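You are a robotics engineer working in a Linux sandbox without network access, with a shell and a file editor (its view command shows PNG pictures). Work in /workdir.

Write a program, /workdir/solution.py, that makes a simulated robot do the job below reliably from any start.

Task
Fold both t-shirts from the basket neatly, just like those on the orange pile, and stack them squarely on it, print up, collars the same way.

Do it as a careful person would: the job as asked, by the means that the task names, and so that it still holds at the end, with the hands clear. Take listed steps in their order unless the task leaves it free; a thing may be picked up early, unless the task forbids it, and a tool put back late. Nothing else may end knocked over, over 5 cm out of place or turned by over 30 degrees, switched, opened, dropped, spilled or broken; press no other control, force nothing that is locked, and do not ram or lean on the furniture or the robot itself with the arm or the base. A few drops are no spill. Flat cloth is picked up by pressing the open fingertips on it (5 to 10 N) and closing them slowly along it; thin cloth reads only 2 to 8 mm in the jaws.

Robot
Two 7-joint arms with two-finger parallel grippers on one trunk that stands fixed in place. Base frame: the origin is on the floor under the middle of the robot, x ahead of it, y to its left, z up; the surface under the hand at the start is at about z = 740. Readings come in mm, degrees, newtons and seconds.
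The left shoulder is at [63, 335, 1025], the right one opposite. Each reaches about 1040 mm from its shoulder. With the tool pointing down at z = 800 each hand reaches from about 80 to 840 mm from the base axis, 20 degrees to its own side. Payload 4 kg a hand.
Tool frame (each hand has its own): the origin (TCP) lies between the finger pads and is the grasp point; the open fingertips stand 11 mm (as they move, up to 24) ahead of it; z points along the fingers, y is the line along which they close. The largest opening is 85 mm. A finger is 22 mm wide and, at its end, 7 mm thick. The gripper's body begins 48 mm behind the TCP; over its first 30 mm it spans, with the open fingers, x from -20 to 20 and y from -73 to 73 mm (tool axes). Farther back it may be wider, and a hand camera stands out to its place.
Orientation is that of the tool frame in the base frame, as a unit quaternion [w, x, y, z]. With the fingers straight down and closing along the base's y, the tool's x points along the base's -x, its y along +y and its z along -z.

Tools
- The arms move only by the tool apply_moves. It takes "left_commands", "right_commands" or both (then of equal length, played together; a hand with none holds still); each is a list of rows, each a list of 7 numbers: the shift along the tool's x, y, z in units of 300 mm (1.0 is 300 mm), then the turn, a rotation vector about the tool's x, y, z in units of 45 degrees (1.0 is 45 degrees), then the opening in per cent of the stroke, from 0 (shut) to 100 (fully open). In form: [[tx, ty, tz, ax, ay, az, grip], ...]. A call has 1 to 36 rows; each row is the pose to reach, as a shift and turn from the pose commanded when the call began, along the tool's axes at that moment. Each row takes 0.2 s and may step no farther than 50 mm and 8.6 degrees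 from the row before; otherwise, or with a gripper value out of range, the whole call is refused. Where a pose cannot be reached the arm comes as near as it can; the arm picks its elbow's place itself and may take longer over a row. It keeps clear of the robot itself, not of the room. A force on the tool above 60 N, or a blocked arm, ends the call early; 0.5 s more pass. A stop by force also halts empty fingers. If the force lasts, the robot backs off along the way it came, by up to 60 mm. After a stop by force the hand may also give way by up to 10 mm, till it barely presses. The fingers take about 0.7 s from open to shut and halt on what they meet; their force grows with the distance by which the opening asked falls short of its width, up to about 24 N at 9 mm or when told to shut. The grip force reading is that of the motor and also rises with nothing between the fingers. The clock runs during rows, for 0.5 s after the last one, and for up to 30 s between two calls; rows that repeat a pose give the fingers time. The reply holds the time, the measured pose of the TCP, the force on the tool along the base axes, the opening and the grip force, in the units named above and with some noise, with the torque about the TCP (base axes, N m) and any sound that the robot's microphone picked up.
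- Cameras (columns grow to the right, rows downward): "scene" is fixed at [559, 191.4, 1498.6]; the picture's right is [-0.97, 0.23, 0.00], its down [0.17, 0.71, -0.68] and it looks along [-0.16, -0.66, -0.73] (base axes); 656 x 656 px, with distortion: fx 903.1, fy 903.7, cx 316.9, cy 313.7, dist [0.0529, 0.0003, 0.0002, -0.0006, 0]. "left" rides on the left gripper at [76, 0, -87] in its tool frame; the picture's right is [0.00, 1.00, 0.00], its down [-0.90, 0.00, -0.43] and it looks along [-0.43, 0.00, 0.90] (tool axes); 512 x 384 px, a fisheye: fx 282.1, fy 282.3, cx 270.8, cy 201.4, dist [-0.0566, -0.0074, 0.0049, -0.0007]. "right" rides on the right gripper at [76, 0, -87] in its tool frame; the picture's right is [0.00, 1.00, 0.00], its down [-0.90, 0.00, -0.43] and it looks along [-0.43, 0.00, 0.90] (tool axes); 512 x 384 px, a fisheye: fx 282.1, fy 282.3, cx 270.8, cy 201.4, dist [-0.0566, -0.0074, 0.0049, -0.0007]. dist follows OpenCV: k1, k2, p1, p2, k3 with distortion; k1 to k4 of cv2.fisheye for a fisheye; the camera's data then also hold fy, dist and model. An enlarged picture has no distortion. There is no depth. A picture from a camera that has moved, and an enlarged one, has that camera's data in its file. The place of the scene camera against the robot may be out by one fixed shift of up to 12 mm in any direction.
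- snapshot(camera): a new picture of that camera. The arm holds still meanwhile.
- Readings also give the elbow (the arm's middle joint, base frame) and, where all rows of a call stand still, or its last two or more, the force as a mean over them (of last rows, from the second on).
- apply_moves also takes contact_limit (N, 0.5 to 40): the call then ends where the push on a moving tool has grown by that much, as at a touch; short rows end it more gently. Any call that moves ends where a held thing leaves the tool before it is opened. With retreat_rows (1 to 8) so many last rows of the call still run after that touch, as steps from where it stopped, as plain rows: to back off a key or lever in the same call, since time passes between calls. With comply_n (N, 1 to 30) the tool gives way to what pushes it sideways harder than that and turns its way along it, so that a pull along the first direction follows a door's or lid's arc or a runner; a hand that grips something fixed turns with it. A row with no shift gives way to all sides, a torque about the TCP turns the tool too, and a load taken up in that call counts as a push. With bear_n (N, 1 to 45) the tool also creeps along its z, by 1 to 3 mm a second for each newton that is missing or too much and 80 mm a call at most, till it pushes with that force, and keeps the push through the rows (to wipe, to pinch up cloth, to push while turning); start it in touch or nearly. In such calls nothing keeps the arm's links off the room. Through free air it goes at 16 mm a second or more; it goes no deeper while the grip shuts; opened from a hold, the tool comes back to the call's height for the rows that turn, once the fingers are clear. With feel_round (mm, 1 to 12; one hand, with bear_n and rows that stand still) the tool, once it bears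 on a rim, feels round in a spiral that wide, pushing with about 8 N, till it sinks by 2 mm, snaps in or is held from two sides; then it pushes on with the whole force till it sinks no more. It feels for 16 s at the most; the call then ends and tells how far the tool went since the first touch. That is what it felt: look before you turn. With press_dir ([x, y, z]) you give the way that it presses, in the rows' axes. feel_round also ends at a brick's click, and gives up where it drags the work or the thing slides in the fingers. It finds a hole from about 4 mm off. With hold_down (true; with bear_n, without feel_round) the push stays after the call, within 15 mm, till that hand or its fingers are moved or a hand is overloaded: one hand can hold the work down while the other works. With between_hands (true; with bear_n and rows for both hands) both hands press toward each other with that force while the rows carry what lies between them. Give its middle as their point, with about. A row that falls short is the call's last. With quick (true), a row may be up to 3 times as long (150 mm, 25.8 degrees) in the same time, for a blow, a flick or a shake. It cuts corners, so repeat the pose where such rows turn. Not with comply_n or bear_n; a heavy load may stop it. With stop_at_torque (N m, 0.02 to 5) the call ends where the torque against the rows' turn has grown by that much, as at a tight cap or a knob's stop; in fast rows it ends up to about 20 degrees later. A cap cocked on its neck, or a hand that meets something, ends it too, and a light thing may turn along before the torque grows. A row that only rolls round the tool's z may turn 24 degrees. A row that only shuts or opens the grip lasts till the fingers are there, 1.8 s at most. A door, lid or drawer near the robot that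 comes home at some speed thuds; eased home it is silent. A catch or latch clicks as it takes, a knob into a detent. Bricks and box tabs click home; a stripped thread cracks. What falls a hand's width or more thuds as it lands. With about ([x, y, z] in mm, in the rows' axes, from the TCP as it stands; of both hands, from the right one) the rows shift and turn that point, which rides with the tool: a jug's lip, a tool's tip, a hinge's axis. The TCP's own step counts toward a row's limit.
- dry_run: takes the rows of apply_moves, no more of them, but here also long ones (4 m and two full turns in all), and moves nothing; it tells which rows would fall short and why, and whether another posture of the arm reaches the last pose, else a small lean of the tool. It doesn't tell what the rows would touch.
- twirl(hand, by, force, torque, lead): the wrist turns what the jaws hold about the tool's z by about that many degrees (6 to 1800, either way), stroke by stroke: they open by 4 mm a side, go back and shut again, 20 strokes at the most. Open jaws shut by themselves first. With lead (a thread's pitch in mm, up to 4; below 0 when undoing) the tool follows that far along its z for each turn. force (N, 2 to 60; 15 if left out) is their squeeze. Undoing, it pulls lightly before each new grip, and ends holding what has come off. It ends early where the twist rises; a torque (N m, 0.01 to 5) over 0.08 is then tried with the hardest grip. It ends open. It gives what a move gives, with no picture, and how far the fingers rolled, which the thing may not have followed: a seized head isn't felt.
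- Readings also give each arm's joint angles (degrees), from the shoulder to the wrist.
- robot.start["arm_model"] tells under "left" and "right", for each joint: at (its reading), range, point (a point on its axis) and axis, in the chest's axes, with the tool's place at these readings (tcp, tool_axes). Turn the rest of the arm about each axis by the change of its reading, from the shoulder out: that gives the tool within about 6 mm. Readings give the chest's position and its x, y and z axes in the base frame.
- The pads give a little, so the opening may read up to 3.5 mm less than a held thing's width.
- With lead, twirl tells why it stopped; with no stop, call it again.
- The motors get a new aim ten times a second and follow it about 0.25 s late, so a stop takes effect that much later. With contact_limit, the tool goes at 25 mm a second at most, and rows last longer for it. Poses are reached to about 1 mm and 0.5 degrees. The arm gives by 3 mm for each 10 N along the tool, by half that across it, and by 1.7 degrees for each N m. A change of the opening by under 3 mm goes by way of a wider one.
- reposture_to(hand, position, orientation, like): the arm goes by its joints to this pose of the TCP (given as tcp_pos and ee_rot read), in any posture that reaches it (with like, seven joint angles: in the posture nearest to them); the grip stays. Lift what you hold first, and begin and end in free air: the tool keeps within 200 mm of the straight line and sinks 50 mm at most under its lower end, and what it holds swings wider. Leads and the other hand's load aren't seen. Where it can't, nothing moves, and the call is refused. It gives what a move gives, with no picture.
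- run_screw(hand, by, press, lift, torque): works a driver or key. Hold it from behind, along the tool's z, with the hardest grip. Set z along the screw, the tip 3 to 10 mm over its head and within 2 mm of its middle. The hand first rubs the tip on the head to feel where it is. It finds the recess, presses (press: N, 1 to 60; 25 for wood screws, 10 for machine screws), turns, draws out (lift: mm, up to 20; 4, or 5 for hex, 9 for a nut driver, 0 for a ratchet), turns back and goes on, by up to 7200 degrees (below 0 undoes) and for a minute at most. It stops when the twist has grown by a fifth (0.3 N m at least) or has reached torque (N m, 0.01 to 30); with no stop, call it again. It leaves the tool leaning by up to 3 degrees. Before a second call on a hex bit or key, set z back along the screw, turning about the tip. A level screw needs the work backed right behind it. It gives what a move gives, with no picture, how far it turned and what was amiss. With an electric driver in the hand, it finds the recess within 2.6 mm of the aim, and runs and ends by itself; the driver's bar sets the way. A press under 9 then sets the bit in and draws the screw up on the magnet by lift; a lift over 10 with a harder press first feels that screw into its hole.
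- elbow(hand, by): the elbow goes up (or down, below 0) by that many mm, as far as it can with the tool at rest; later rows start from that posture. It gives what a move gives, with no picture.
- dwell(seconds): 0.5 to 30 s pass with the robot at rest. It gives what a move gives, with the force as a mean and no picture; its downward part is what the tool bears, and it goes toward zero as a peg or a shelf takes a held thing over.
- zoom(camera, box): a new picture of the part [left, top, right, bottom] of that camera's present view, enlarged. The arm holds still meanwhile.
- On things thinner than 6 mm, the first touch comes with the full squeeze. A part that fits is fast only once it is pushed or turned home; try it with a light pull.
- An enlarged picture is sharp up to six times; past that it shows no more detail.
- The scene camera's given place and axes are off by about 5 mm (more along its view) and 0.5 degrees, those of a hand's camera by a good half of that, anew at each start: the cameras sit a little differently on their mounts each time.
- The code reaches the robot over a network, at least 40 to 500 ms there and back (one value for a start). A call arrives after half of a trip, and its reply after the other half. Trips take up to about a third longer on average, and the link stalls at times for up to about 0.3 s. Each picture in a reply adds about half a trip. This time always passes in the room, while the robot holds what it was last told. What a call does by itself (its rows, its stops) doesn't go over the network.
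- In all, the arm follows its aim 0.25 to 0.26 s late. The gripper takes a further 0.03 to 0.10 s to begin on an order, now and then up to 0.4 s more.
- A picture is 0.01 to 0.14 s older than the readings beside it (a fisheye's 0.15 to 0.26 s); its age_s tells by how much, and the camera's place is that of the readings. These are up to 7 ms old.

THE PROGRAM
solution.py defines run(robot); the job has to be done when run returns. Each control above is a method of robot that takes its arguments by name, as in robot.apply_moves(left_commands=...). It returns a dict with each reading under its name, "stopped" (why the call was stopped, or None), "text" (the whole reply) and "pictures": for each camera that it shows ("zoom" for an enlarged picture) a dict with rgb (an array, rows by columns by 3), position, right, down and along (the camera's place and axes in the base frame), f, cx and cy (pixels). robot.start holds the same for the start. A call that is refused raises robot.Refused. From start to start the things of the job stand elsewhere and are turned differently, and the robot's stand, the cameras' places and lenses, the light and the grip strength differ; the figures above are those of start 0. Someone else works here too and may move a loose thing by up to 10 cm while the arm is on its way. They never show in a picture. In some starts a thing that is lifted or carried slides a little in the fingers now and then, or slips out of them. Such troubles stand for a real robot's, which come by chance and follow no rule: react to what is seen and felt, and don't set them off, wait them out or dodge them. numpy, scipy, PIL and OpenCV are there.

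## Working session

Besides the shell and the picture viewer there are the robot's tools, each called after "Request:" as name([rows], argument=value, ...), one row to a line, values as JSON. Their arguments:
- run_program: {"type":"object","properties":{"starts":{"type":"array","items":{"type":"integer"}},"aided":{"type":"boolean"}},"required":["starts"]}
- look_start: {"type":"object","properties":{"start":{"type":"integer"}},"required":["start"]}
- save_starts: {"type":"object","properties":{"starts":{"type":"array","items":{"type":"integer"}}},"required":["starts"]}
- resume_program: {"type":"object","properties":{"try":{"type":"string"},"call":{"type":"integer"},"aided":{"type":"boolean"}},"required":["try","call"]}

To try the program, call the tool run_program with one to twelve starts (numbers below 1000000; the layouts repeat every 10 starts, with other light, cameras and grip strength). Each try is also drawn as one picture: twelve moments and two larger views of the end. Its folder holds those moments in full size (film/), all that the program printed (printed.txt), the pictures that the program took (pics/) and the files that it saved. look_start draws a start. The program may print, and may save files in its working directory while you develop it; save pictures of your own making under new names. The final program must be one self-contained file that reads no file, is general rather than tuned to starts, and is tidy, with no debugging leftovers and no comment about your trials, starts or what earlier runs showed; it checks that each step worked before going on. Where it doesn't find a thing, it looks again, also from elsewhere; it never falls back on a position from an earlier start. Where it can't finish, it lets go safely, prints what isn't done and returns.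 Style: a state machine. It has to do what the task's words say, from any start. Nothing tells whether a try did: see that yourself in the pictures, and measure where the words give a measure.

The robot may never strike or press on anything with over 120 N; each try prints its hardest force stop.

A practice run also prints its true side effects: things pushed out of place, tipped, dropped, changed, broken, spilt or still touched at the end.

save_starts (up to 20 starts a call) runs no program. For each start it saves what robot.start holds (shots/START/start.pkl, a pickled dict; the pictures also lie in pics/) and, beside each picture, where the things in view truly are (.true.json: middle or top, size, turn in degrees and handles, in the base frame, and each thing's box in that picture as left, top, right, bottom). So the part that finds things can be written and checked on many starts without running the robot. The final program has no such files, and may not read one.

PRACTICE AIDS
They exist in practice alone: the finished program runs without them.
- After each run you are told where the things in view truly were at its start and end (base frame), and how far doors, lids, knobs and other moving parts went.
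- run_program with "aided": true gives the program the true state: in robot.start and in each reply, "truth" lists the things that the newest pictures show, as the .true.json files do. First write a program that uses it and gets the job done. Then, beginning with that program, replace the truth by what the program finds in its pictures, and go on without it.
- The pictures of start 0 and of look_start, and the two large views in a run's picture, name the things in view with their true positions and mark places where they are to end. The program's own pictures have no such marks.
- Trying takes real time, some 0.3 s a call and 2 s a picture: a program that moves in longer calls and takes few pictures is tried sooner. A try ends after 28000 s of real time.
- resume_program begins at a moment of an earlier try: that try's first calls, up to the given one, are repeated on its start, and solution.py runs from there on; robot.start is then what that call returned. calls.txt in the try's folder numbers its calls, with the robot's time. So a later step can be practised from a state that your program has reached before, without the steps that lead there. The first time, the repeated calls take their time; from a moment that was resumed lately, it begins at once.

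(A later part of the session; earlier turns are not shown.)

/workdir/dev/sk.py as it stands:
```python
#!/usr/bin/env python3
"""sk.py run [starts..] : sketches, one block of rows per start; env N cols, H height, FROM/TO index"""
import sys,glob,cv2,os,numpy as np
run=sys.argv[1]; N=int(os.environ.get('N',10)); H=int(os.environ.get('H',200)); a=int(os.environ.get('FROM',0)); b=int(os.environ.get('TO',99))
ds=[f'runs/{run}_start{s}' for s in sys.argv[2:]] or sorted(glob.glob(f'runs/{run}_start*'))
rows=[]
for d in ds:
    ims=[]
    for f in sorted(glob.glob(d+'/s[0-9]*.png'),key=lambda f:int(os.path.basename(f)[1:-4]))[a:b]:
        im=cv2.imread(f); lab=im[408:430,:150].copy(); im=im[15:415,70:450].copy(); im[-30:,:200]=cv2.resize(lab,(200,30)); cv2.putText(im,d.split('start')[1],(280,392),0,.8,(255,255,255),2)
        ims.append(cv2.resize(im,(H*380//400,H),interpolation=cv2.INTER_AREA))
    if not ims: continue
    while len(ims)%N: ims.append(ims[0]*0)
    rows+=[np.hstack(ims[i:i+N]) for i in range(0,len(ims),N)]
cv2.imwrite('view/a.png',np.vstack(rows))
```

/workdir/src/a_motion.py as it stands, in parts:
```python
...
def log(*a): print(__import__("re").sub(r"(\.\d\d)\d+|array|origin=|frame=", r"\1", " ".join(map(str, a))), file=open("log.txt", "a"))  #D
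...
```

Request:
run_program(starts=[32,33,34,35,36,38], aided=true)

```text
start 32: the program ran to its end; ended at 821 s after 279 calls; force stops 0; side effects: none; picture: runs/021_start32/film.png
truly, at the start (base frame, mm): orange t-shirt middle [732.0, -304.0, 770.0], its own corners (two of the hem, then the upper outer ends) [[715.0, -297.0, 745.0], [750.0, -355.0, 745.0], [772.0, -391.0, 749.0], [665.0, -232.0, 745.0]], the middle of its top edge [734.0, -419.0, 745.0], 24% lying open; orange t-shirt middle [493.0, -315.0, 766.0], its own corners (two of the hem, then the upper outer ends) [[545.0, -308.0, 749.0], [526.0, -316.0, 746.0], [455.0, -258.0, 745.0], [579.0, -392.0, 745.0]], the middle of its top edge [446.0, -360.0, 746.0], 23% lying open; shirt basket middle [618.0, -322.0, 765.0], turned -89.0 degrees
truly, at the end (base frame, mm): orange t-shirt middle [732.0, -304.0, 770.0], its own corners (two of the hem, then the upper outer ends) [[715.0, -297.0, 745.0], [750.0, -355.0, 745.0], [772.0, -391.0, 749.0], [665.0, -232.0, 745.0]], the middle of its top edge [734.0, -419.0, 745.0], 24% lying open; orange t-shirt middle [701.0, 179.0, 747.0], its own corners (two of the hem, then the upper outer ends) [[656.0, -27.0, 754.0], [426.0, 149.0, 742.0], [726.0, 102.0, 741.0], [938.0, 142.0, 747.0]], the middle of its top edge [836.0, 332.0, 742.0], 67% lying open; folded orange t-shirt middle [513.0, 342.0, 771.0], turned -74.0 degrees; folded orange t-shirt middle [523.0, 354.0, 750.0], turned -76.0 degrees
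survey fetch spreadS^ spreadH !a hand has no cloth recover (stretch) draw_out !a move fell short recover !a move fell short recover draw_out stretch draw_out stretch spreadS spreadH spreadS spreadH first stretch spreadH t=821 real=4512
Not done: 2 of 2 shirts are not folded and stacked.

start 33: the program ran to its end; ended at 799 s after 286 calls; force stops 0; side effects: none; picture: runs/021_start33/film.png
truly, at the start (base frame, mm): orange t-shirt middle [633.0, -411.0, 770.0], its own corners (two of the hem, then the upper outer ends) [[616.0, -403.0, 745.0], [650.0, -462.0, 745.0], [671.0, -498.0, 749.0], [568.0, -338.0, 745.0]], the middle of its top edge [634.0, -526.0, 745.0], 24% lying open; orange t-shirt middle [394.0, -418.0, 766.0], its own corners (two of the hem, then the upper outer ends) [[446.0, -411.0, 749.0], [427.0, -420.0, 746.0], [357.0, -360.0, 745.0], [479.0, -497.0, 745.0]], the middle of its top edge [346.0, -462.0, 746.0], 22% lying open; folded orange t-shirt middle [423.0, 188.0, 771.0], turned -93.0 degrees; shirt basket middle [519.0, -426.0, 765.0], turned -90.0 degrees; folded orange t-shirt middle [433.0, 189.0, 750.0], turned -95.0 degrees
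truly, at the end (base frame, mm): orange t-shirt middle [415.0, 186.0, 797.0], its own corners (two of the hem, then the upper outer ends) [[514.0, 225.0, 792.0], [493.0, 184.0, 795.0], [415.0, 163.0, 791.0], [394.0, 252.0, 791.0]], the middle of its top edge [509.0, 197.0, 795.0], 24% lying open; orange t-shirt middle [682.0, -68.0, 748.0], its own corners (two of the hem, then the upper outer ends) [[911.0, 72.0, 743.0], [871.0, -235.0, 752.0], [550.0, -213.0, 741.0], [561.0, 119.0, 748.0]], the middle of its top edge [579.0, -91.0, 742.0], 78% lying open; folded orange t-shirt middle [417.0, 189.0, 771.0], turned -93.0 degrees; folded orange t-shirt middle [430.0, 189.0, 750.0], turned -96.0 degrees
survey fetch stretch spreadS spreadH spreadS spreadH first second in_half stack check_pile fetch spreadS^ spreadH spreadS spreadH t=799 real=4355
Not done: 1 of 2 shirts are not folded and stacked.

start 34: the program ran to its end; ended at 782 s after 291 calls; force stops 0; side effects: none; picture: runs/021_start34/film.png
truly, at the start (base frame, mm): orange t-shirt middle [676.0, -356.0, 770.0], its own corners (two of the hem, then the upper outer ends) [[658.0, -349.0, 745.0], [693.0, -407.0, 745.0], [715.0, -443.0, 749.0], [609.0, -284.0, 745.0]], the middle of its top edge [677.0, -471.0, 745.0], 24% lying open; orange t-shirt middle [437.0, -366.0, 766.0], its own corners (two of the hem, then the upper outer ends) [[489.0, -359.0, 749.0], [470.0, -367.0, 746.0], [399.0, -309.0, 745.0], [522.0, -444.0, 745.0]], the middle of its top edge [389.0, -410.0, 746.0], 23% lying open; shirt basket middle [561.0, -373.0, 765.0], turned -90.0 degrees; folded orange t-shirt middle [490.0, 315.0, 771.0], turned -88.0 degrees
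truly, at the end (base frame, mm): orange t-shirt middle [676.0, -356.0, 770.0], its own corners (two of the hem, then the upper outer ends) [[658.0, -349.0, 745.0], [693.0, -407.0, 745.0], [715.0, -443.0, 749.0], [609.0, -284.0, 745.0]], the middle of its top edge [677.0, -471.0, 745.0], 24% lying open; orange t-shirt middle [534.0, 29.0, 747.0], its own corners (two of the hem, then the upper outer ends) [[714.0, 205.0, 745.0], [773.0, -14.0, 742.0], [490.0, -89.0, 741.0], [359.0, 128.0, 752.0]], the middle of its top edge [362.0, -58.0, 748.0], 80% lying open; folded orange t-shirt middle [490.0, 315.0, 771.0], turned -88.0 degrees; folded orange t-shirt middle [500.0, 320.0, 750.0], turned -90.0 degrees
survey fetch spreadS^ spreadH first second stretch !a hand has no cloth recover stretch draw_out stretch spreadS^ spreadH first second stretch spreadH stretch t=782 real=4231
Not done: 2 of 2 shirts are not folded and stacked.

start 35: the program ran to its end; ended at 812 s after 288 calls; force stops 0; side effects: none; picture: runs/021_start35/film.png
truly, at the start (base frame, mm): orange t-shirt middle [570.0, -463.0, 770.0], its own corners (two of the hem, then the upper outer ends) [[553.0, -456.0, 745.0], [587.0, -514.0, 745.0], [609.0, -550.0, 749.0], [505.0, -390.0, 745.0]], the middle of its top edge [571.0, -578.0, 745.0], 24% lying open; orange t-shirt middle [331.0, -470.0, 766.0], its own corners (two of the hem, then the upper outer ends) [[383.0, -464.0, 749.0], [364.0, -472.0, 746.0], [294.0, -413.0, 745.0], [416.0, -549.0, 745.0]], the middle of its top edge [283.0, -515.0, 746.0], 23% lying open; shirt basket middle [456.0, -479.0, 765.0], turned -90.0 degrees; folded orange t-shirt middle [407.0, 215.0, 771.0], turned -70.0 degrees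; folded orange t-shirt middle [416.0, 225.0, 750.0], turned -73.0 degrees
truly, at the end (base frame, mm): orange t-shirt middle [570.0, -463.0, 770.0], its own corners (two of the hem, then the upper outer ends) [[553.0, -456.0, 745.0], [587.0, -514.0, 745.0], [609.0, -550.0, 749.0], [505.0, -390.0, 745.0]], the middle of its top edge [571.0, -578.0, 745.0], 24% lying open; orange t-shirt middle [538.0, -13.0, 756.0], its own corners (two of the hem, then the upper outer ends) [[280.0, -57.0, 754.0], [526.0, 67.0, 741.0], [736.0, -2.0, 742.0], [568.0, -69.0, 741.0]], the middle of its top edge [672.0, 46.0, 742.0], 37% lying open; folded orange t-shirt middle [407.0, 215.0, 771.0], turned -70.0 degrees; folded orange t-shirt middle [416.0, 225.0, 750.0], turned -73.0 degrees
survey fetch spreadS^ spreadH first second stretch draw_out spreadS !a move fell short recover spreadH first second stretch draw_out stretch draw_out stretch t=812 real=4507
Not done: 2 of 2 shirts are not folded and stacked.

start 36: the program ran to its end; ended at 860 s after 310 calls; force stops 0; side effects: none; picture: runs/021_start36/film.png
truly, at the start (base frame, mm): orange t-shirt middle [631.0, -410.0, 770.0], its own corners (two of the hem, then the upper outer ends) [[614.0, -403.0, 745.0], [648.0, -461.0, 745.0], [669.0, -498.0, 749.0], [566.0, -337.0, 745.0]], the middle of its top edge [631.0, -525.0, 745.0], 24% lying open; orange t-shirt middle [392.0, -416.0, 766.0], its own corners (two of the hem, then the upper outer ends) [[444.0, -410.0, 749.0], [425.0, -418.0, 746.0], [355.0, -359.0, 745.0], [477.0, -495.0, 745.0]], the middle of its top edge [344.0, -460.0, 746.0], 23% lying open; shirt basket middle [517.0, -425.0, 765.0], turned -90.0 degrees
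truly, at the end (base frame, mm): orange t-shirt middle [631.0, -410.0, 770.0], its own corners (two of the hem, then the upper outer ends) [[614.0, -403.0, 745.0], [648.0, -461.0, 745.0], [669.0, -498.0, 749.0], [566.0, -337.0, 745.0]], the middle of its top edge [631.0, -525.0, 745.0], 24% lying open; orange t-shirt middle [530.0, 74.0, 747.0], its own corners (two of the hem, then the upper outer ends) [[693.0, 49.0, 742.0], [742.0, 245.0, 742.0], [592.0, -34.0, 741.0], [375.0, -84.0, 746.0]], the middle of its top edge [351.0, 41.0, 755.0], 55% lying open; folded orange t-shirt middle [457.0, 284.0, 771.0], turned -75.0 degrees; folded orange t-shirt middle [467.0, 296.0, 750.0], turned -77.0 degrees
survey fetch stretch (spreadH^) turn_asideH^ spreadH spreadS spreadH first second stretch draw_out stretch draw_out spreadS^ spreadH first stretch draw_out t=860 real=4515
Not done: 2 of 2 shirts are not folded and stacked.

start 38: the program ran to its end; ended at 1121 s after 698 calls; force stops 0; side effects: none; picture: runs/021_start38/film.png
truly, at the start (base frame, mm): orange t-shirt middle [726.0, -406.0, 770.0], its own corners (two of the hem, then the upper outer ends) [[708.0, -399.0, 745.0], [743.0, -457.0, 745.0], [765.0, -493.0, 749.0], [659.0, -334.0, 745.0]], the middle of its top edge [728.0, -521.0, 745.0], 24% lying open; orange t-shirt middle [487.0, -417.0, 766.0], its own corners (two of the hem, then the upper outer ends) [[539.0, -410.0, 749.0], [520.0, -418.0, 746.0], [449.0, -360.0, 745.0], [573.0, -494.0, 745.0]], the middle of its top edge [440.0, -462.0, 746.0], 22% lying open; folded orange t-shirt middle [517.0, 270.0, 771.0], turned -79.0 degrees
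truly, at the end (base frame, mm): orange t-shirt middle [579.0, -7.0, 751.0], its own corners (two of the hem, then the upper outer ends) [[790.0, 59.0, 766.0], [733.0, 25.0, 758.0], [525.0, -55.0, 758.0], [513.0, -29.0, 753.0]], the middle of its top edge [410.0, -69.0, 742.0], 42% lying open; orange t-shirt middle [509.0, 271.0, 796.0], its own corners (two of the hem, then the upper outer ends) [[596.0, 322.0, 805.0], [610.0, 256.0, 803.0], [493.0, 285.0, 786.0], [506.0, 255.0, 799.0]], the middle of its top edge [610.0, 267.0, 801.0], 25% lying open; folded orange t-shirt middle [517.0, 270.0, 771.0], turned -79.0 degrees; folded orange t-shirt middle [527.0, 282.0, 750.0], turned -82.0 degrees
 recover !a move fell short recover !a move fell short recover !a move fell short recover !a move fell short recover !a move fell short recover !a move fell short recover !a move fell short recover !a move fell short recover !a move fell short recover !a move fell short recover !a move fell short recover !a move fell short recover !a move fell short recover !a move fell short recover !a move fell short recover !a move fell short recover !a move fell short recover !a move fell short recover !a move fell short recover !a move fell short recover !a move fell short recover !a move fell short recover !a move fell short recover !a move fell short recover !a move fell short recover !a move fell short recover !a move fell short recover !a move fell short recover !a move fell short recover !a move fell short recover !a move fell short recover !a move fell short recover !a move fell short recover !a move fell short recover !a move fell short recover !a move fell short recover !a move fell short recover !a move fell short recover !a move fell short recover !a move fell short recover !a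 move fell short recover !a move fell short recover !a move fell short recover !a move fell short recover !a move fell short recover !a move fell short recover !a move fell short recover !a move fell short recover !a move fell short recover !a move fell short recover !a move fell short recover !a move fell short recover !a move fell short recover !a move fell short recover !a move fell short recover !a move fell short recover !a move fell short recover !a move fell short recover !a move fell short recover !a move fell short recover !a move fell short recover !a move fell short recover !a move fell short recover !a move fell short recover !a move fell short recover !a move fell short recover !a move fell short recover !a move fell short recover !a move fell short recover !a move fell short recover !a move fell short recover !a move fell short recover !a move fell short recover !a move fell short recover !a move fell short recover !a move fell short recover !a move fell short recover !a move fell short recover !a move fell short recover !a move fell short recover !a move fell short recover !a move fell short recover !a move fell short recover !a move fell short recover !a move fell short recover !a move fell short recover !a move fell short recover !a move fell short recover !a move fell short recover !a move fell short t=1121 real=4857
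Not done: 1 of 2 shirts are not folded and stacked.
```

```bash
cd /workdir && N=9 H=225 python3 dev/sk.py 021 34 35 36; cp view/a.png view/b.png;  N=9 H=225 python3 dev/sk.py 021 32 33 38; for s in 32 34 35 38; do echo == $s; grep -m3 -B2 SETBACK runs/021_start$s/log.txt | cut -c1-620; done
```

```text
== 32
  171.9: 2 rows 1.2s/11   | l [883.9 206.8 745.7 339.1  22.8  -8.2] err [ 0.9 -0.1  5.7] o 33.2 F [-1.   0.2  5.3] E [ 461.  294. 1152.] d1 | r [903.8 -86.2 746.9  23.8  29.9  13.1] err [1.2 0.7 5.4] o 33.3 F [-1.8 -0.4  6.4] E [ 455. -243. 1136.] d-3
  175.8: 9 rows 3.9s/46   | l [877.  191.5 750.8 339.   22.4  -8. ] err [ 0.3 -0.   0.9] o 0.1 F [-0.1 -1.1  0.5] E [ 458.  285. 1158.] d2 | r [895.4 -72.7 750.3  23.9  29.6  12.7] err [-0.1 -0.7 -1.4] o 2.0 F [0.1 0.8 1.1] E [ 454. -232. 1144.] d-1
SETBACK a hand has no cloth
--
  elbow up right [322.5, -371.6, 1351.4] 0 5
  230.0: 2 rows 1.6s/24 stopped in row 2 (right hand): the arm was blocked (upper arm on something outside); the commanded pose is now the measured one  | r [562.4 -33.9 853.7 -56.5  23.8  31.9] err [14.9 29.9 34.5] o 3.1 F [ 4.5 12.7  1.3] E [ 334. -392. 1337.] d85 the right upper arm leant on something, up to 133 N hardest press of base, trunk or arm so far: 118 N stops so far: 1 stopped in row 2 (right hand): the arm was blocked (upper arm on something outside); the commanded pose is now the measured one
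SETBACK a move fell short
== 11 recover t=230 real=1267
  232.3: 2 rows 2.3s/49 stopped in row 1 (right hand): the arm was blocked (upper arm on something outside); the commanded pose is now the measured one  | l [ 438.3  404.7 1055.2   -3.3   11.2   -1.9] err [  8.3 -25.3   5.2] o 85.2 F [-5.7  9.7 -1.9] E [  77.  341. 1443.] d-0 the right upper arm leant on something, up to 163 N hardest press of base, trunk or arm so far: 134 N stops so far: 2 stopped in row 1 (right hand): the arm was blocked (upper arm on something outside); the commanded pose is now the measured one
SETBACK a move fell short
== 34
  289.6: 3 rows 1.3s/16   | l [715.5 112.9 744.  315.2   3.2  -3.2] err [-0.1 -0.6  4.5] o 36.7 F [-1.1  1.5  6. ] E [ 426.  223. 1204.] d-0 | r [362.  -76.8 742.9 136.5   0.5   0.4] err [1.8 2.4 4.2] o 37.3 F [1.2 0.5 9.5] E [ 262. -171. 1359.] d-2
  292.1: 9 rows 2.5s/40   | l [701.9 100.9 749.4 314.8   3.2  -3.1] err [-0.9  0.1 -0.7] o 2.2 F [-0.5 -0.2 -0.1] E [ 416.  217. 1218.] d-1 | r [372.2 -65.8 750.4 136.5   0.2  -0.1] err [-0.4  0.3 -0. ] o 0.1 F [-0.7 -1.   0.9] E [ 261. -170. 1362.] d-1
SETBACK a hand has no cloth
== 35
  412.3: 26 rows 6.8s/86   | l [ 677.4  151.8 1120.9  465.2   11.4  -11. ] err [-0.2 -0.5 -0.1] o 3.1 F [-0.1  0.2  0.2] E [ 310.  250. 1352.] d3 | r [ 759.9 -156.6 1122.   464.8   21.9   18.5] err [-0.5  0.2  1. ] o 3.1 F [-0.5 -0.3  0.2] E [ 338. -326. 1338.] d1
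  416.7: 14 rows 4.4s/55   | l [325.7  58.  762.1 442.   28.2   0.1] err [11.3  3.   5.1] o 3.1 F [ 0.1  0.  -0.1] E [  29.   54. 1340.] d9 | r [ 395.9 -254.3  757.2  490.1    8.8   23.5] err [-1.3 -0.2  0.2] o 3.1 F [-0.5 -0.3 -0.1] E [ 276. -513. 1338.] d-0 left hand out of reach, approached as far as the arm can: row 14 (row 14: the arm would meet the robot's body; short by 11.0 mm and 3.0 degrees)
SETBACK a move fell short
== 38
  refused left [ 488.6  273.8 1090.     0.    15.     0.    85. ] it found no way there; nothing moved
  757.1: 11 rows 3.4s/4   | l [ 503.7  262.7 1079.8    3.    15.1   -1.8] err [ 15.  -11.1 -10.2] o 85.2 F [ 0.6  0.5 -0.8] E [ 110.  335. 1439.] d0 left hand out of reach, approached as far as the arm can: row 11 (row 11: the arm would meet the other arm; short by 23.0 mm and 4.0 degrees)
SETBACK a move fell short
== 31 recover t=757 real=4418
  758.0: 2 rows 0.9s/1   | r [523.  -10.5 860.8 511.4  15.7 -48.8] err [ -0.3   0.1 -14.2] o 85.1 F [-0.4 -0.3  0.3] E [ 327.  -42. 1168.] d1 right hand out of reach, approached as far as the arm can: row 1 (row 1: the arm would meet the other arm; short by 13.0 mm and 0.0 degrees)
SETBACK a move fell short
== 32 recover t=758 real=4419
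  758.9: 2 rows 0.9s/1   | r [522.8 -10.3 861.9 511.4  15.7 -48.8] err [ -0.2   0.2 -13.1] o 85.1 F [ 0.6 -0.3 -0.7] E [ 330.  -40. 1166.] d0 right hand out of reach, approached as far as the arm can: row 1 (row 1: the arm would meet the other arm; short by 14.0 mm and 0.0 degrees)
SETBACK a move fell short
```

View /workdir/view/b.png

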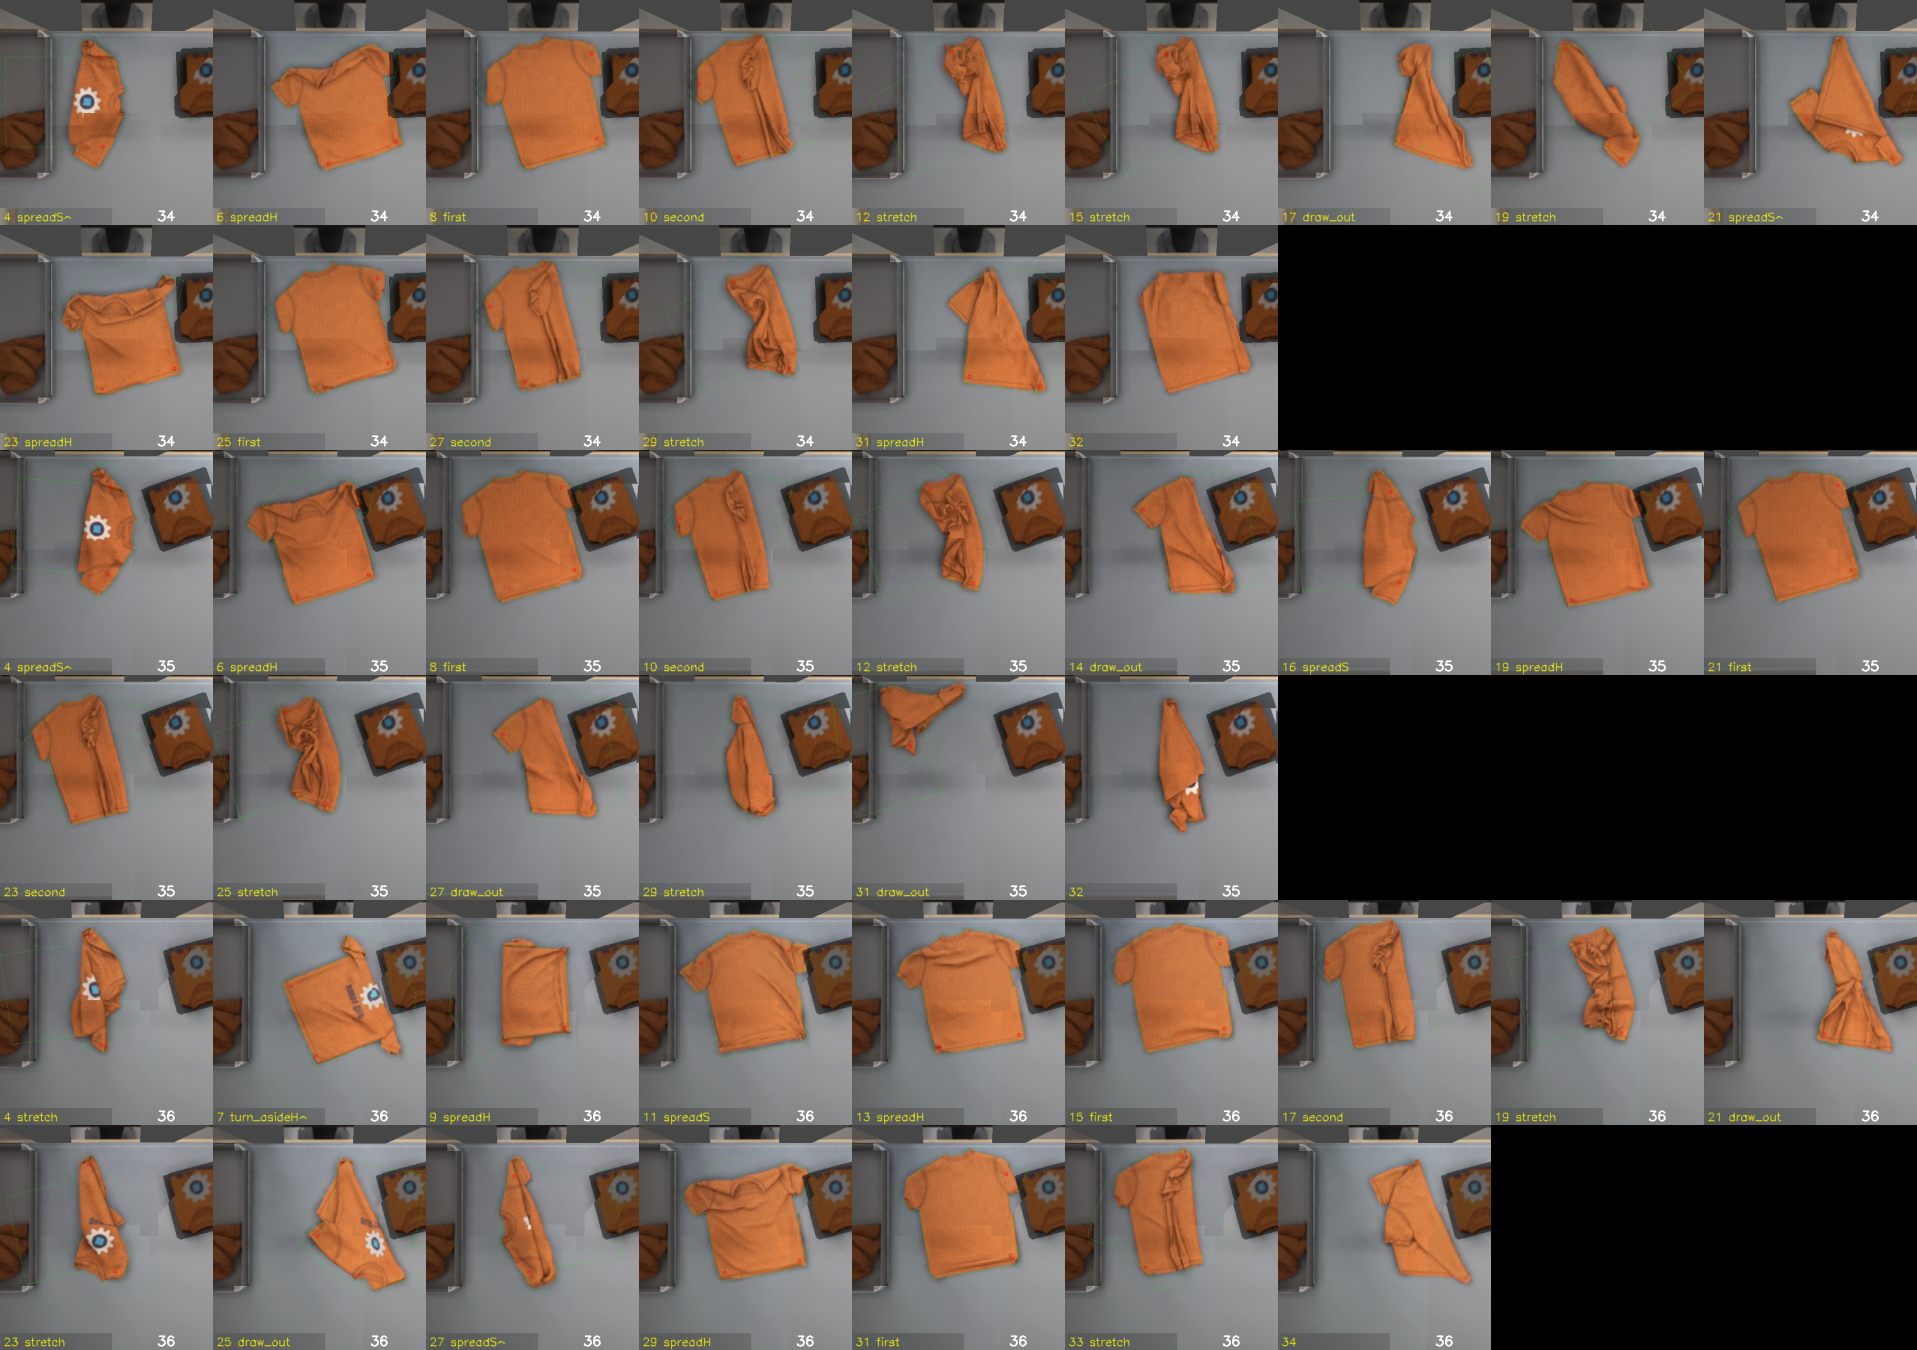

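View /workdir/view/a.png

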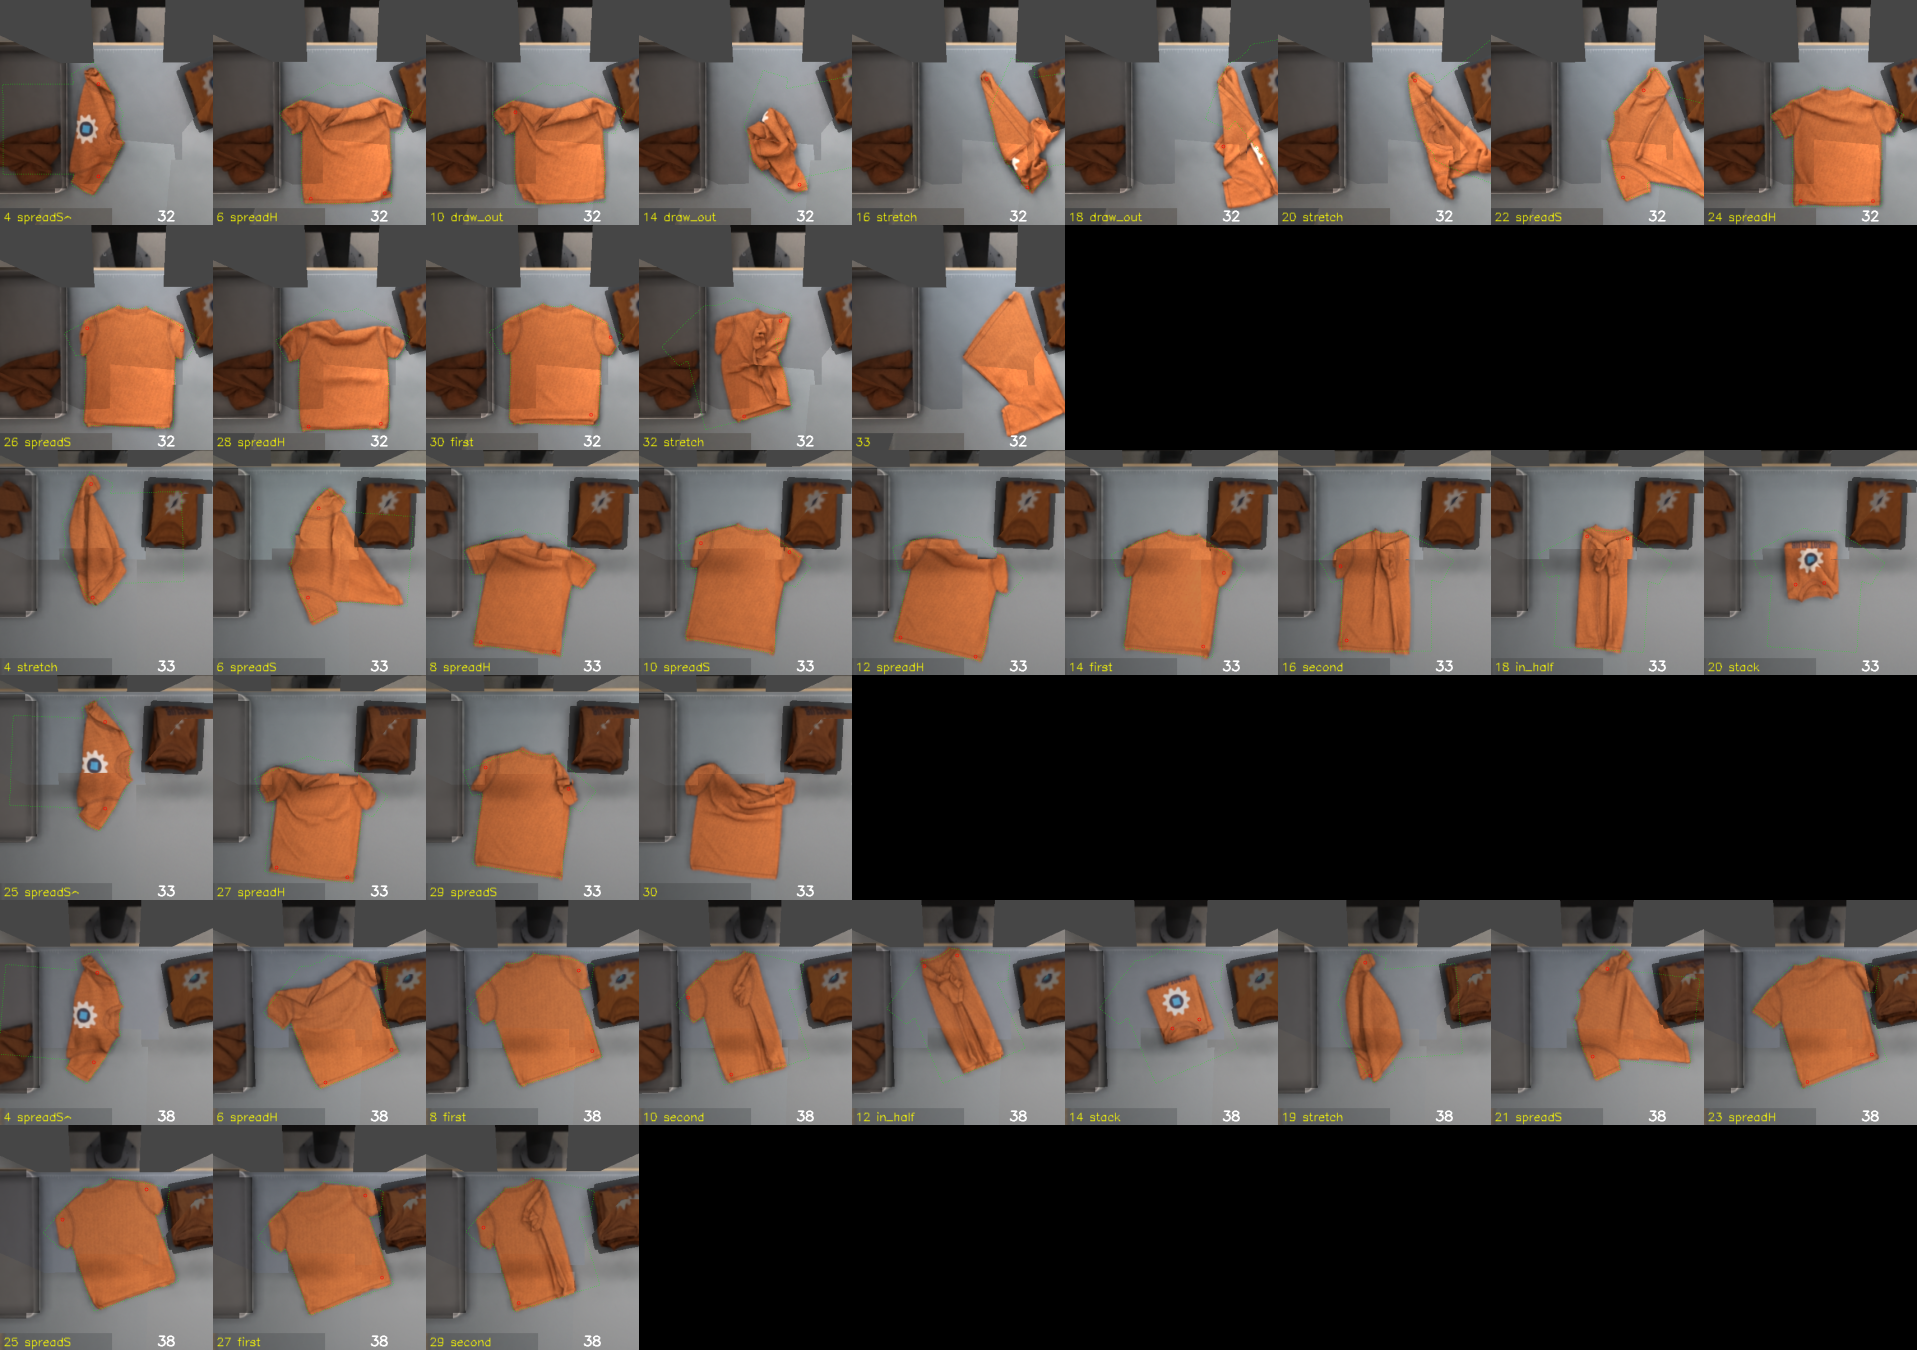

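```bash
cd /workdir && cat > dev/lg.sh <<'E'
# lg.sh rundir from to : compact log
sed -n "/^== $2 /,/^== $3 /p" runs/$1/log.txt | sed -E 's/ err \[[^]]*\]//g; s/([0-9]{2,})\.[0-9]*/\1/g; s/ +/ /g; s/\[ /[/g' | cut -c1-${W:-300}
E
sh dev/lg.sh 021_start34 8 9; sh dev/lg.sh 021_start34 10 11;  sh dev/lg.sh 021_start36 17 18; sh dev/lg.sh 020_start21 12 13
```

```text
== 8 fold_first_side t=178 real=1019
 plan 0.1 0.1 {'left': ([-0.7, -0.7]), 'right': ([0., -1.])} {'left': (([379, 168]), 165, ([435, -0., -0.])), 'right': (([683, 187]), 120, ([390, 17, 10]))}
 186: travel 8.0s/6 left [362 172 873 435 -0. -0.2 36 ] [27 16 0. 119 -0. 45 -102] [28, 16, 0.9, 118, -0.3, 45, -102] 
 188: travel 1.9s/2 right [674 203 877 389 17 10 36 ] [43 66 0. 24 4. 70 -14] [42, 66, -0.3, 23, 4.8, 70, -13] 
 189: 3 rows 1.5s/1 | l [362 172 805 435 0.1 -0.1] o 35 F [0.3 -0.2 -0.2] E [219 251 1408] d-2 | r [673 203 809 389 17 10] o 36 F [0.2 0.5 0.2] E [355 -72 1177] d-2
 192: 2 rows 3.1s/11 | l [362 172 747 435 0.1 -0.1] o 35 F [-0.4 0.2 0. ] E [266 226 1377] d-2 | r [673 203 750 389 17 10] o 36 F [0.9 -0.8 0.6] E [357 -63 1154] d1
 194: 3 rows 1.3s/13 | l [363 172 742 435 0.6 -0.2] o 36 F [0.9 -0.5 8.6] E [269 224 1374] d1 | r [674 203 744 389 17 10] o 36 F [0. -0.4 3.1] E [359 -65 1151] d-2
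 195: 2 rows 1.1s/19 | l [362 172 742 435 0.6 -0.2] o 35 F [0.9 0.9 7.4] E [269 224 1374] d1 | r [674 203 744 389 17 10] o 36 F [-0.3 -0.1 3.9] E [357 -64 1153] d-1
 196: 2 rows 1.1s/17 | l [362 172 742 435 0.6 -0.2] o 35 F [0.6 0.4 7.4] E [269 224 1374] d1 | r [674 203 744 389 17 10] o 36 F [-0.8 0.3 5.4] E [359 -61 1153] d1
 199: 9 rows 3.1s/44 | l [379 168 749 434 0.1 -0.1] o 3.7 F [-0.7 -0.3 0.6] E [271 229 1375] d2 | r [682 187 749 389 17 10] o 2.9 F [-0.5 0.3 -0.3] E [367 -74 1163] d-1
 203: 18 rows 4.4s/57 | l [430 -17 760 316 31 14 ] o 3.2 F [0.4 0.5 0.4] E [202 53 1308] d1 | r [702 120 760 361 3.3 31] o 2.9 F [0.2 -0.7 0. ] E [438 -211 1161] d-1
 206: 8 rows 2.6s/32 | l [396 -51 864 316 33 9.9] o 85 F [0. 0.6 -0.2] E [159 104 1366] d-2 | r [701 70 865 361 3.2 32] o 84 F [0.9 0. -0.9] E [418 -252 1235] d2
== 9 inspect t=206 real=1223
== 10 fold_second_side t=224 real=1250
 plan 0.3 0.3 {'right': ([0.8, 0.6]), 'left': ([-0.7, 0.7])} {'right': (([487, -207]), -2, ([268, -0., -6.])), 'left': (([748, -63]), -101, ([-11, 18, -4.]))}
 231: travel 7.3s/6 right [505 -207 874 268 -0.1 -6.4 36 ] [20 31 0. 94 7. 57 -115] [21, 30, 2.7, 94, 5.6, 56, -113] 
 234: travel 2.8s/3 left [744 -81 876 -11 17 -4.2 36 ] [34 66 0. 24 6. 73 -23] [34, 66, 2.4, 23, 4.4, 73, -22] 
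 235: 3 rows 1.4s/2 | r [505 -207 805 268 -0.2 -6.6] o 36 F [0.4 0.7 -1. ] E [300 -248 1361] d-6 | l [744 -81 807 -11 17 -4.1] o 36 F [0.4 0.2 0.7] E [389 116 1176] d-0
 238: 2 rows 3.0s/11 | r [505 -207 747 268 -0.2 -6.6] o 36 F [1.3 0. 0.4] E [330 -227 1333] d5 | l [743 -81 748 -11 17 -4.1] o 36 F [-0.8 0.7 0.4] E [393 108 1157] d-2
 239: 3 rows 1.2s/14 | r [506 -207 742 268 -0.2 -6.4] o 36 F [-0.5 0.1 5.3] E [331 -229 1327] d-0 | l [744 -81 744 -11 18 -4. ] o 36 F [-0.7 0.4 3.3] E [395 107 1156] d-3
 240: 2 rows 1.1s/11 | r [506 -207 742 268 -0.3 -6.3] o 36 F [-1. -0.8 7. ] E [332 -229 1330] d-1 | l [744 -81 744 -11 18 -3.9] o 36 F [-0.2 0.6 4.5] E [392 107 1157] d-2
 244: 9 rows 3.1s/38 | r [487 -206 750 268 0.2 -6.6] o 3.6 F [2.1 1.6 0.8] E [317 -228 1342] d1 | l [746 -64 750 -11 17 -4.1] o 3.2 F [-3.8 -1. 0.3] E [395 123 1172] d3
 251: 36 rows 7.9s/120 | r [440 -31 762 485 -17 -12] o 2.8 F [15 0.9 0.6] E [437 -238 1184] d-3 | l [714 5.2 755 45 7. -27] o 3.2 F [-15 -0.6 -0.6] E [430 269 1214] d5
 255: 8 rows 3.1s/61 | r [469 -0. 871 487 -14 -10] o 85 F [-0.1 -0.6 0.9] E [410 -219 1224] d1 | l [692 45 867 46 6.3 -29] o 85 F [0.6 0.9 -0.9] E [388 303 1288] d-1
== 11 inspect t=255 real=1518
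== 17 fold_second_side t=402 real=2102
 plan 0.1 0.1 {'right': ([0.9, 0.5]), 'left': ([-0.6, 0.8])} {'right': (([413, -246]), -9, ([261, 0., 0.])), 'left': (([686, -128]), -108, ([-18, 14, -5.]))}
 409: travel 7.1s/6 right [430 -248 873 261 0.1 0.2 36 ] [12 20 0. 112 -0. 47 -111] [14, 20, 2.9, 112, -1.4, 47, -109] 
 412: travel 3.3s/3 left [680 -145 876 -18 14 -5.2 36 ] [40 66 0. 23 5. 76 -22] [39, 66, -0.6, 22, 5.8, 76, -22] 
 413: 3 rows 1.3s/2 | r [431 -248 804 261 0. 0.2] o 35 F [0.2 -0.4 -0.5] E [256 -289 1394] d-1 | l [680 -144 806 -18 14 -5.2] o 36 F [0.2 0.1 0.7] E [365 85 1183] d-3
 416: 2 rows 3.1s/13 | r [430 -248 746 261 0.1 0.1] o 35 F [0.3 0.3 0.3] E [303 -277 1363] d4 | l [680 -145 749 -18 14 -5.2] o 36 F [-0.5 1.4 0. ] E [372 82 1158] d0
 418: 3 rows 1.4s/13 | r [430 -248 741 261 0.1 0.2] o 36 F [-0.8 -0.2 5.2] E [307 -279 1363] d-1 | l [680 -146 743 -18 14 -5. ] o 36 F [0. -0.5 2.6] E [374 80 1158] d-0
 419: 2 rows 1.1s/12 | r [430 -248 741 261 0. 0.2] o 36 F [-0.7 -0.9 6.2] E [307 -279 1363] d-1 | l [681 -146 743 -18 14 -5.5] o 36 F [-2.5 -0.2 6.2] E [373 83 1160] d2
 421: 9 rows 2.5s/32 | r [413 -245 748 261 0.1 0.2] o 5.6 F [0.2 0.7 -0.2] E [294 -276 1370] d1 | l [684 -126 748 -18 13 -5.3] o 1.9 F [0. -0.1 0. ] E [372 93 1176] d1
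 429: 36 rows 8.0s/131 | r [381 -56 760 479 -22 -9. ] o 4.7 F [8.9 -1.6 0.8] E [440 -281 1201] d-4 | l [667 -61 757 39 8.6 -34] o 1.9 F [-7.1 -0.3 -0.1] E [426 271 1226] d1
 433: 9 rows 3.5s/47 | r [416 -31 871 479 -17 -6.2] o 85 F [0.7 0.8 -0.7] E [405 -282 1260] d1 | l [646 -19 865 39 6. -37] o 85 F [-0.2 -0.1 0.7] E [382 316 1297] d-3
== 18 inspect t=433 real=2363
== 12 fold_second_side t=287 real=1029
 plan 0.1 0.1 {'right': ([-0.9, 0.3]), 'left': ([-0.7, 0.7])} {'right': (([544, -213]), -137, ([-47, 0., 0.])), 'left': (([820, -95]), -112, ([-22, 29, -12]))}
 291: travel 4.9s/5 right [531 -225 873 -47 0. 0. 36 ] [13 32 0. 92 -0. 56 -60] [13, 31, 0.9, 92, -0.5, 56, -59] 
 294: travel 3.1s/3 left [813 -112 878 -22 29 -12 38 ] [32 67 0. 28 6. 54 -12] [32, 67, -0.5, 27, 6.3, 54, -12] 
 296: 3 rows 1.3s/2 | r [532 -224 805 -47 -0.2 -0.2] o 36 F [0.2 -0.6 -0.6] E [312 -273 1359] d5 | l [813 -111 810 -22 29 -12] o 37 F [0.2 -0.5 0.4] E [397 130 1170] d6
 299: 2 rows 3.7s/12 | r [531 -223 746 -47 -0. -0.1] o 36 F [0.2 0.5 -0.5] E [346 -266 1328] d4 | l [813 -112 751 -22 29 -12] o 37 F [0.5 0.6 0.3] E [407 120 1141] d1
 301: 3 rows 1.3s/10 | r [531 -223 741 -47 0. 0.1] o 36 F [-1.1 -0.5 4. ] E [348 -263 1327] d5 | l [814 -112 746 -22 29 -12] o 38 F [0.3 -0.6 2.4] E [406 118 1137] d0
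 302: 2 rows 1.1s/7 | r [532 -223 740 -47 0.2 0.2] o 36 F [-0.5 0.5 6.2] E [349 -271 1325] d-3 | l [814 -113 746 -22 29 -12] o 38 F [0.1 1.3 6.1] E [403 115 1137] d-3
 304: 9 rows 2.5s/22 | r [544 -213 748 -47 0. -0.3] o 2.8 F [0.7 -0.7 0.8] E [349 -258 1322] d4 | l [818 -94 750 -22 28 -12] o 2.8 F [-0.1 -0.2 -0.1] E [410 129 1148] d-0
 309: 18 rows 4.6s/43 | r [503 -19 761 71 33 -10] o 2.8 F [0.3 0.1 -0.3] E [223 -69 1311] d-3 | l [803 -13 759 45 24 -20] o 2.8 F [-1.3 -1.2 0.9] E [419 209 1206] d1
 313: 8 rows 3.6s/20 | r [477 -10 864 71 33 -11] o 85 F [0.4 0.5 -0.1] E [192 -131 1372] d2 | l [782 7.5 863 46 25 -20] o 85 F [0.3 -0.6 -0.4] E [377 227 1276] d1
== 13 inspect t=313 real=1153
```

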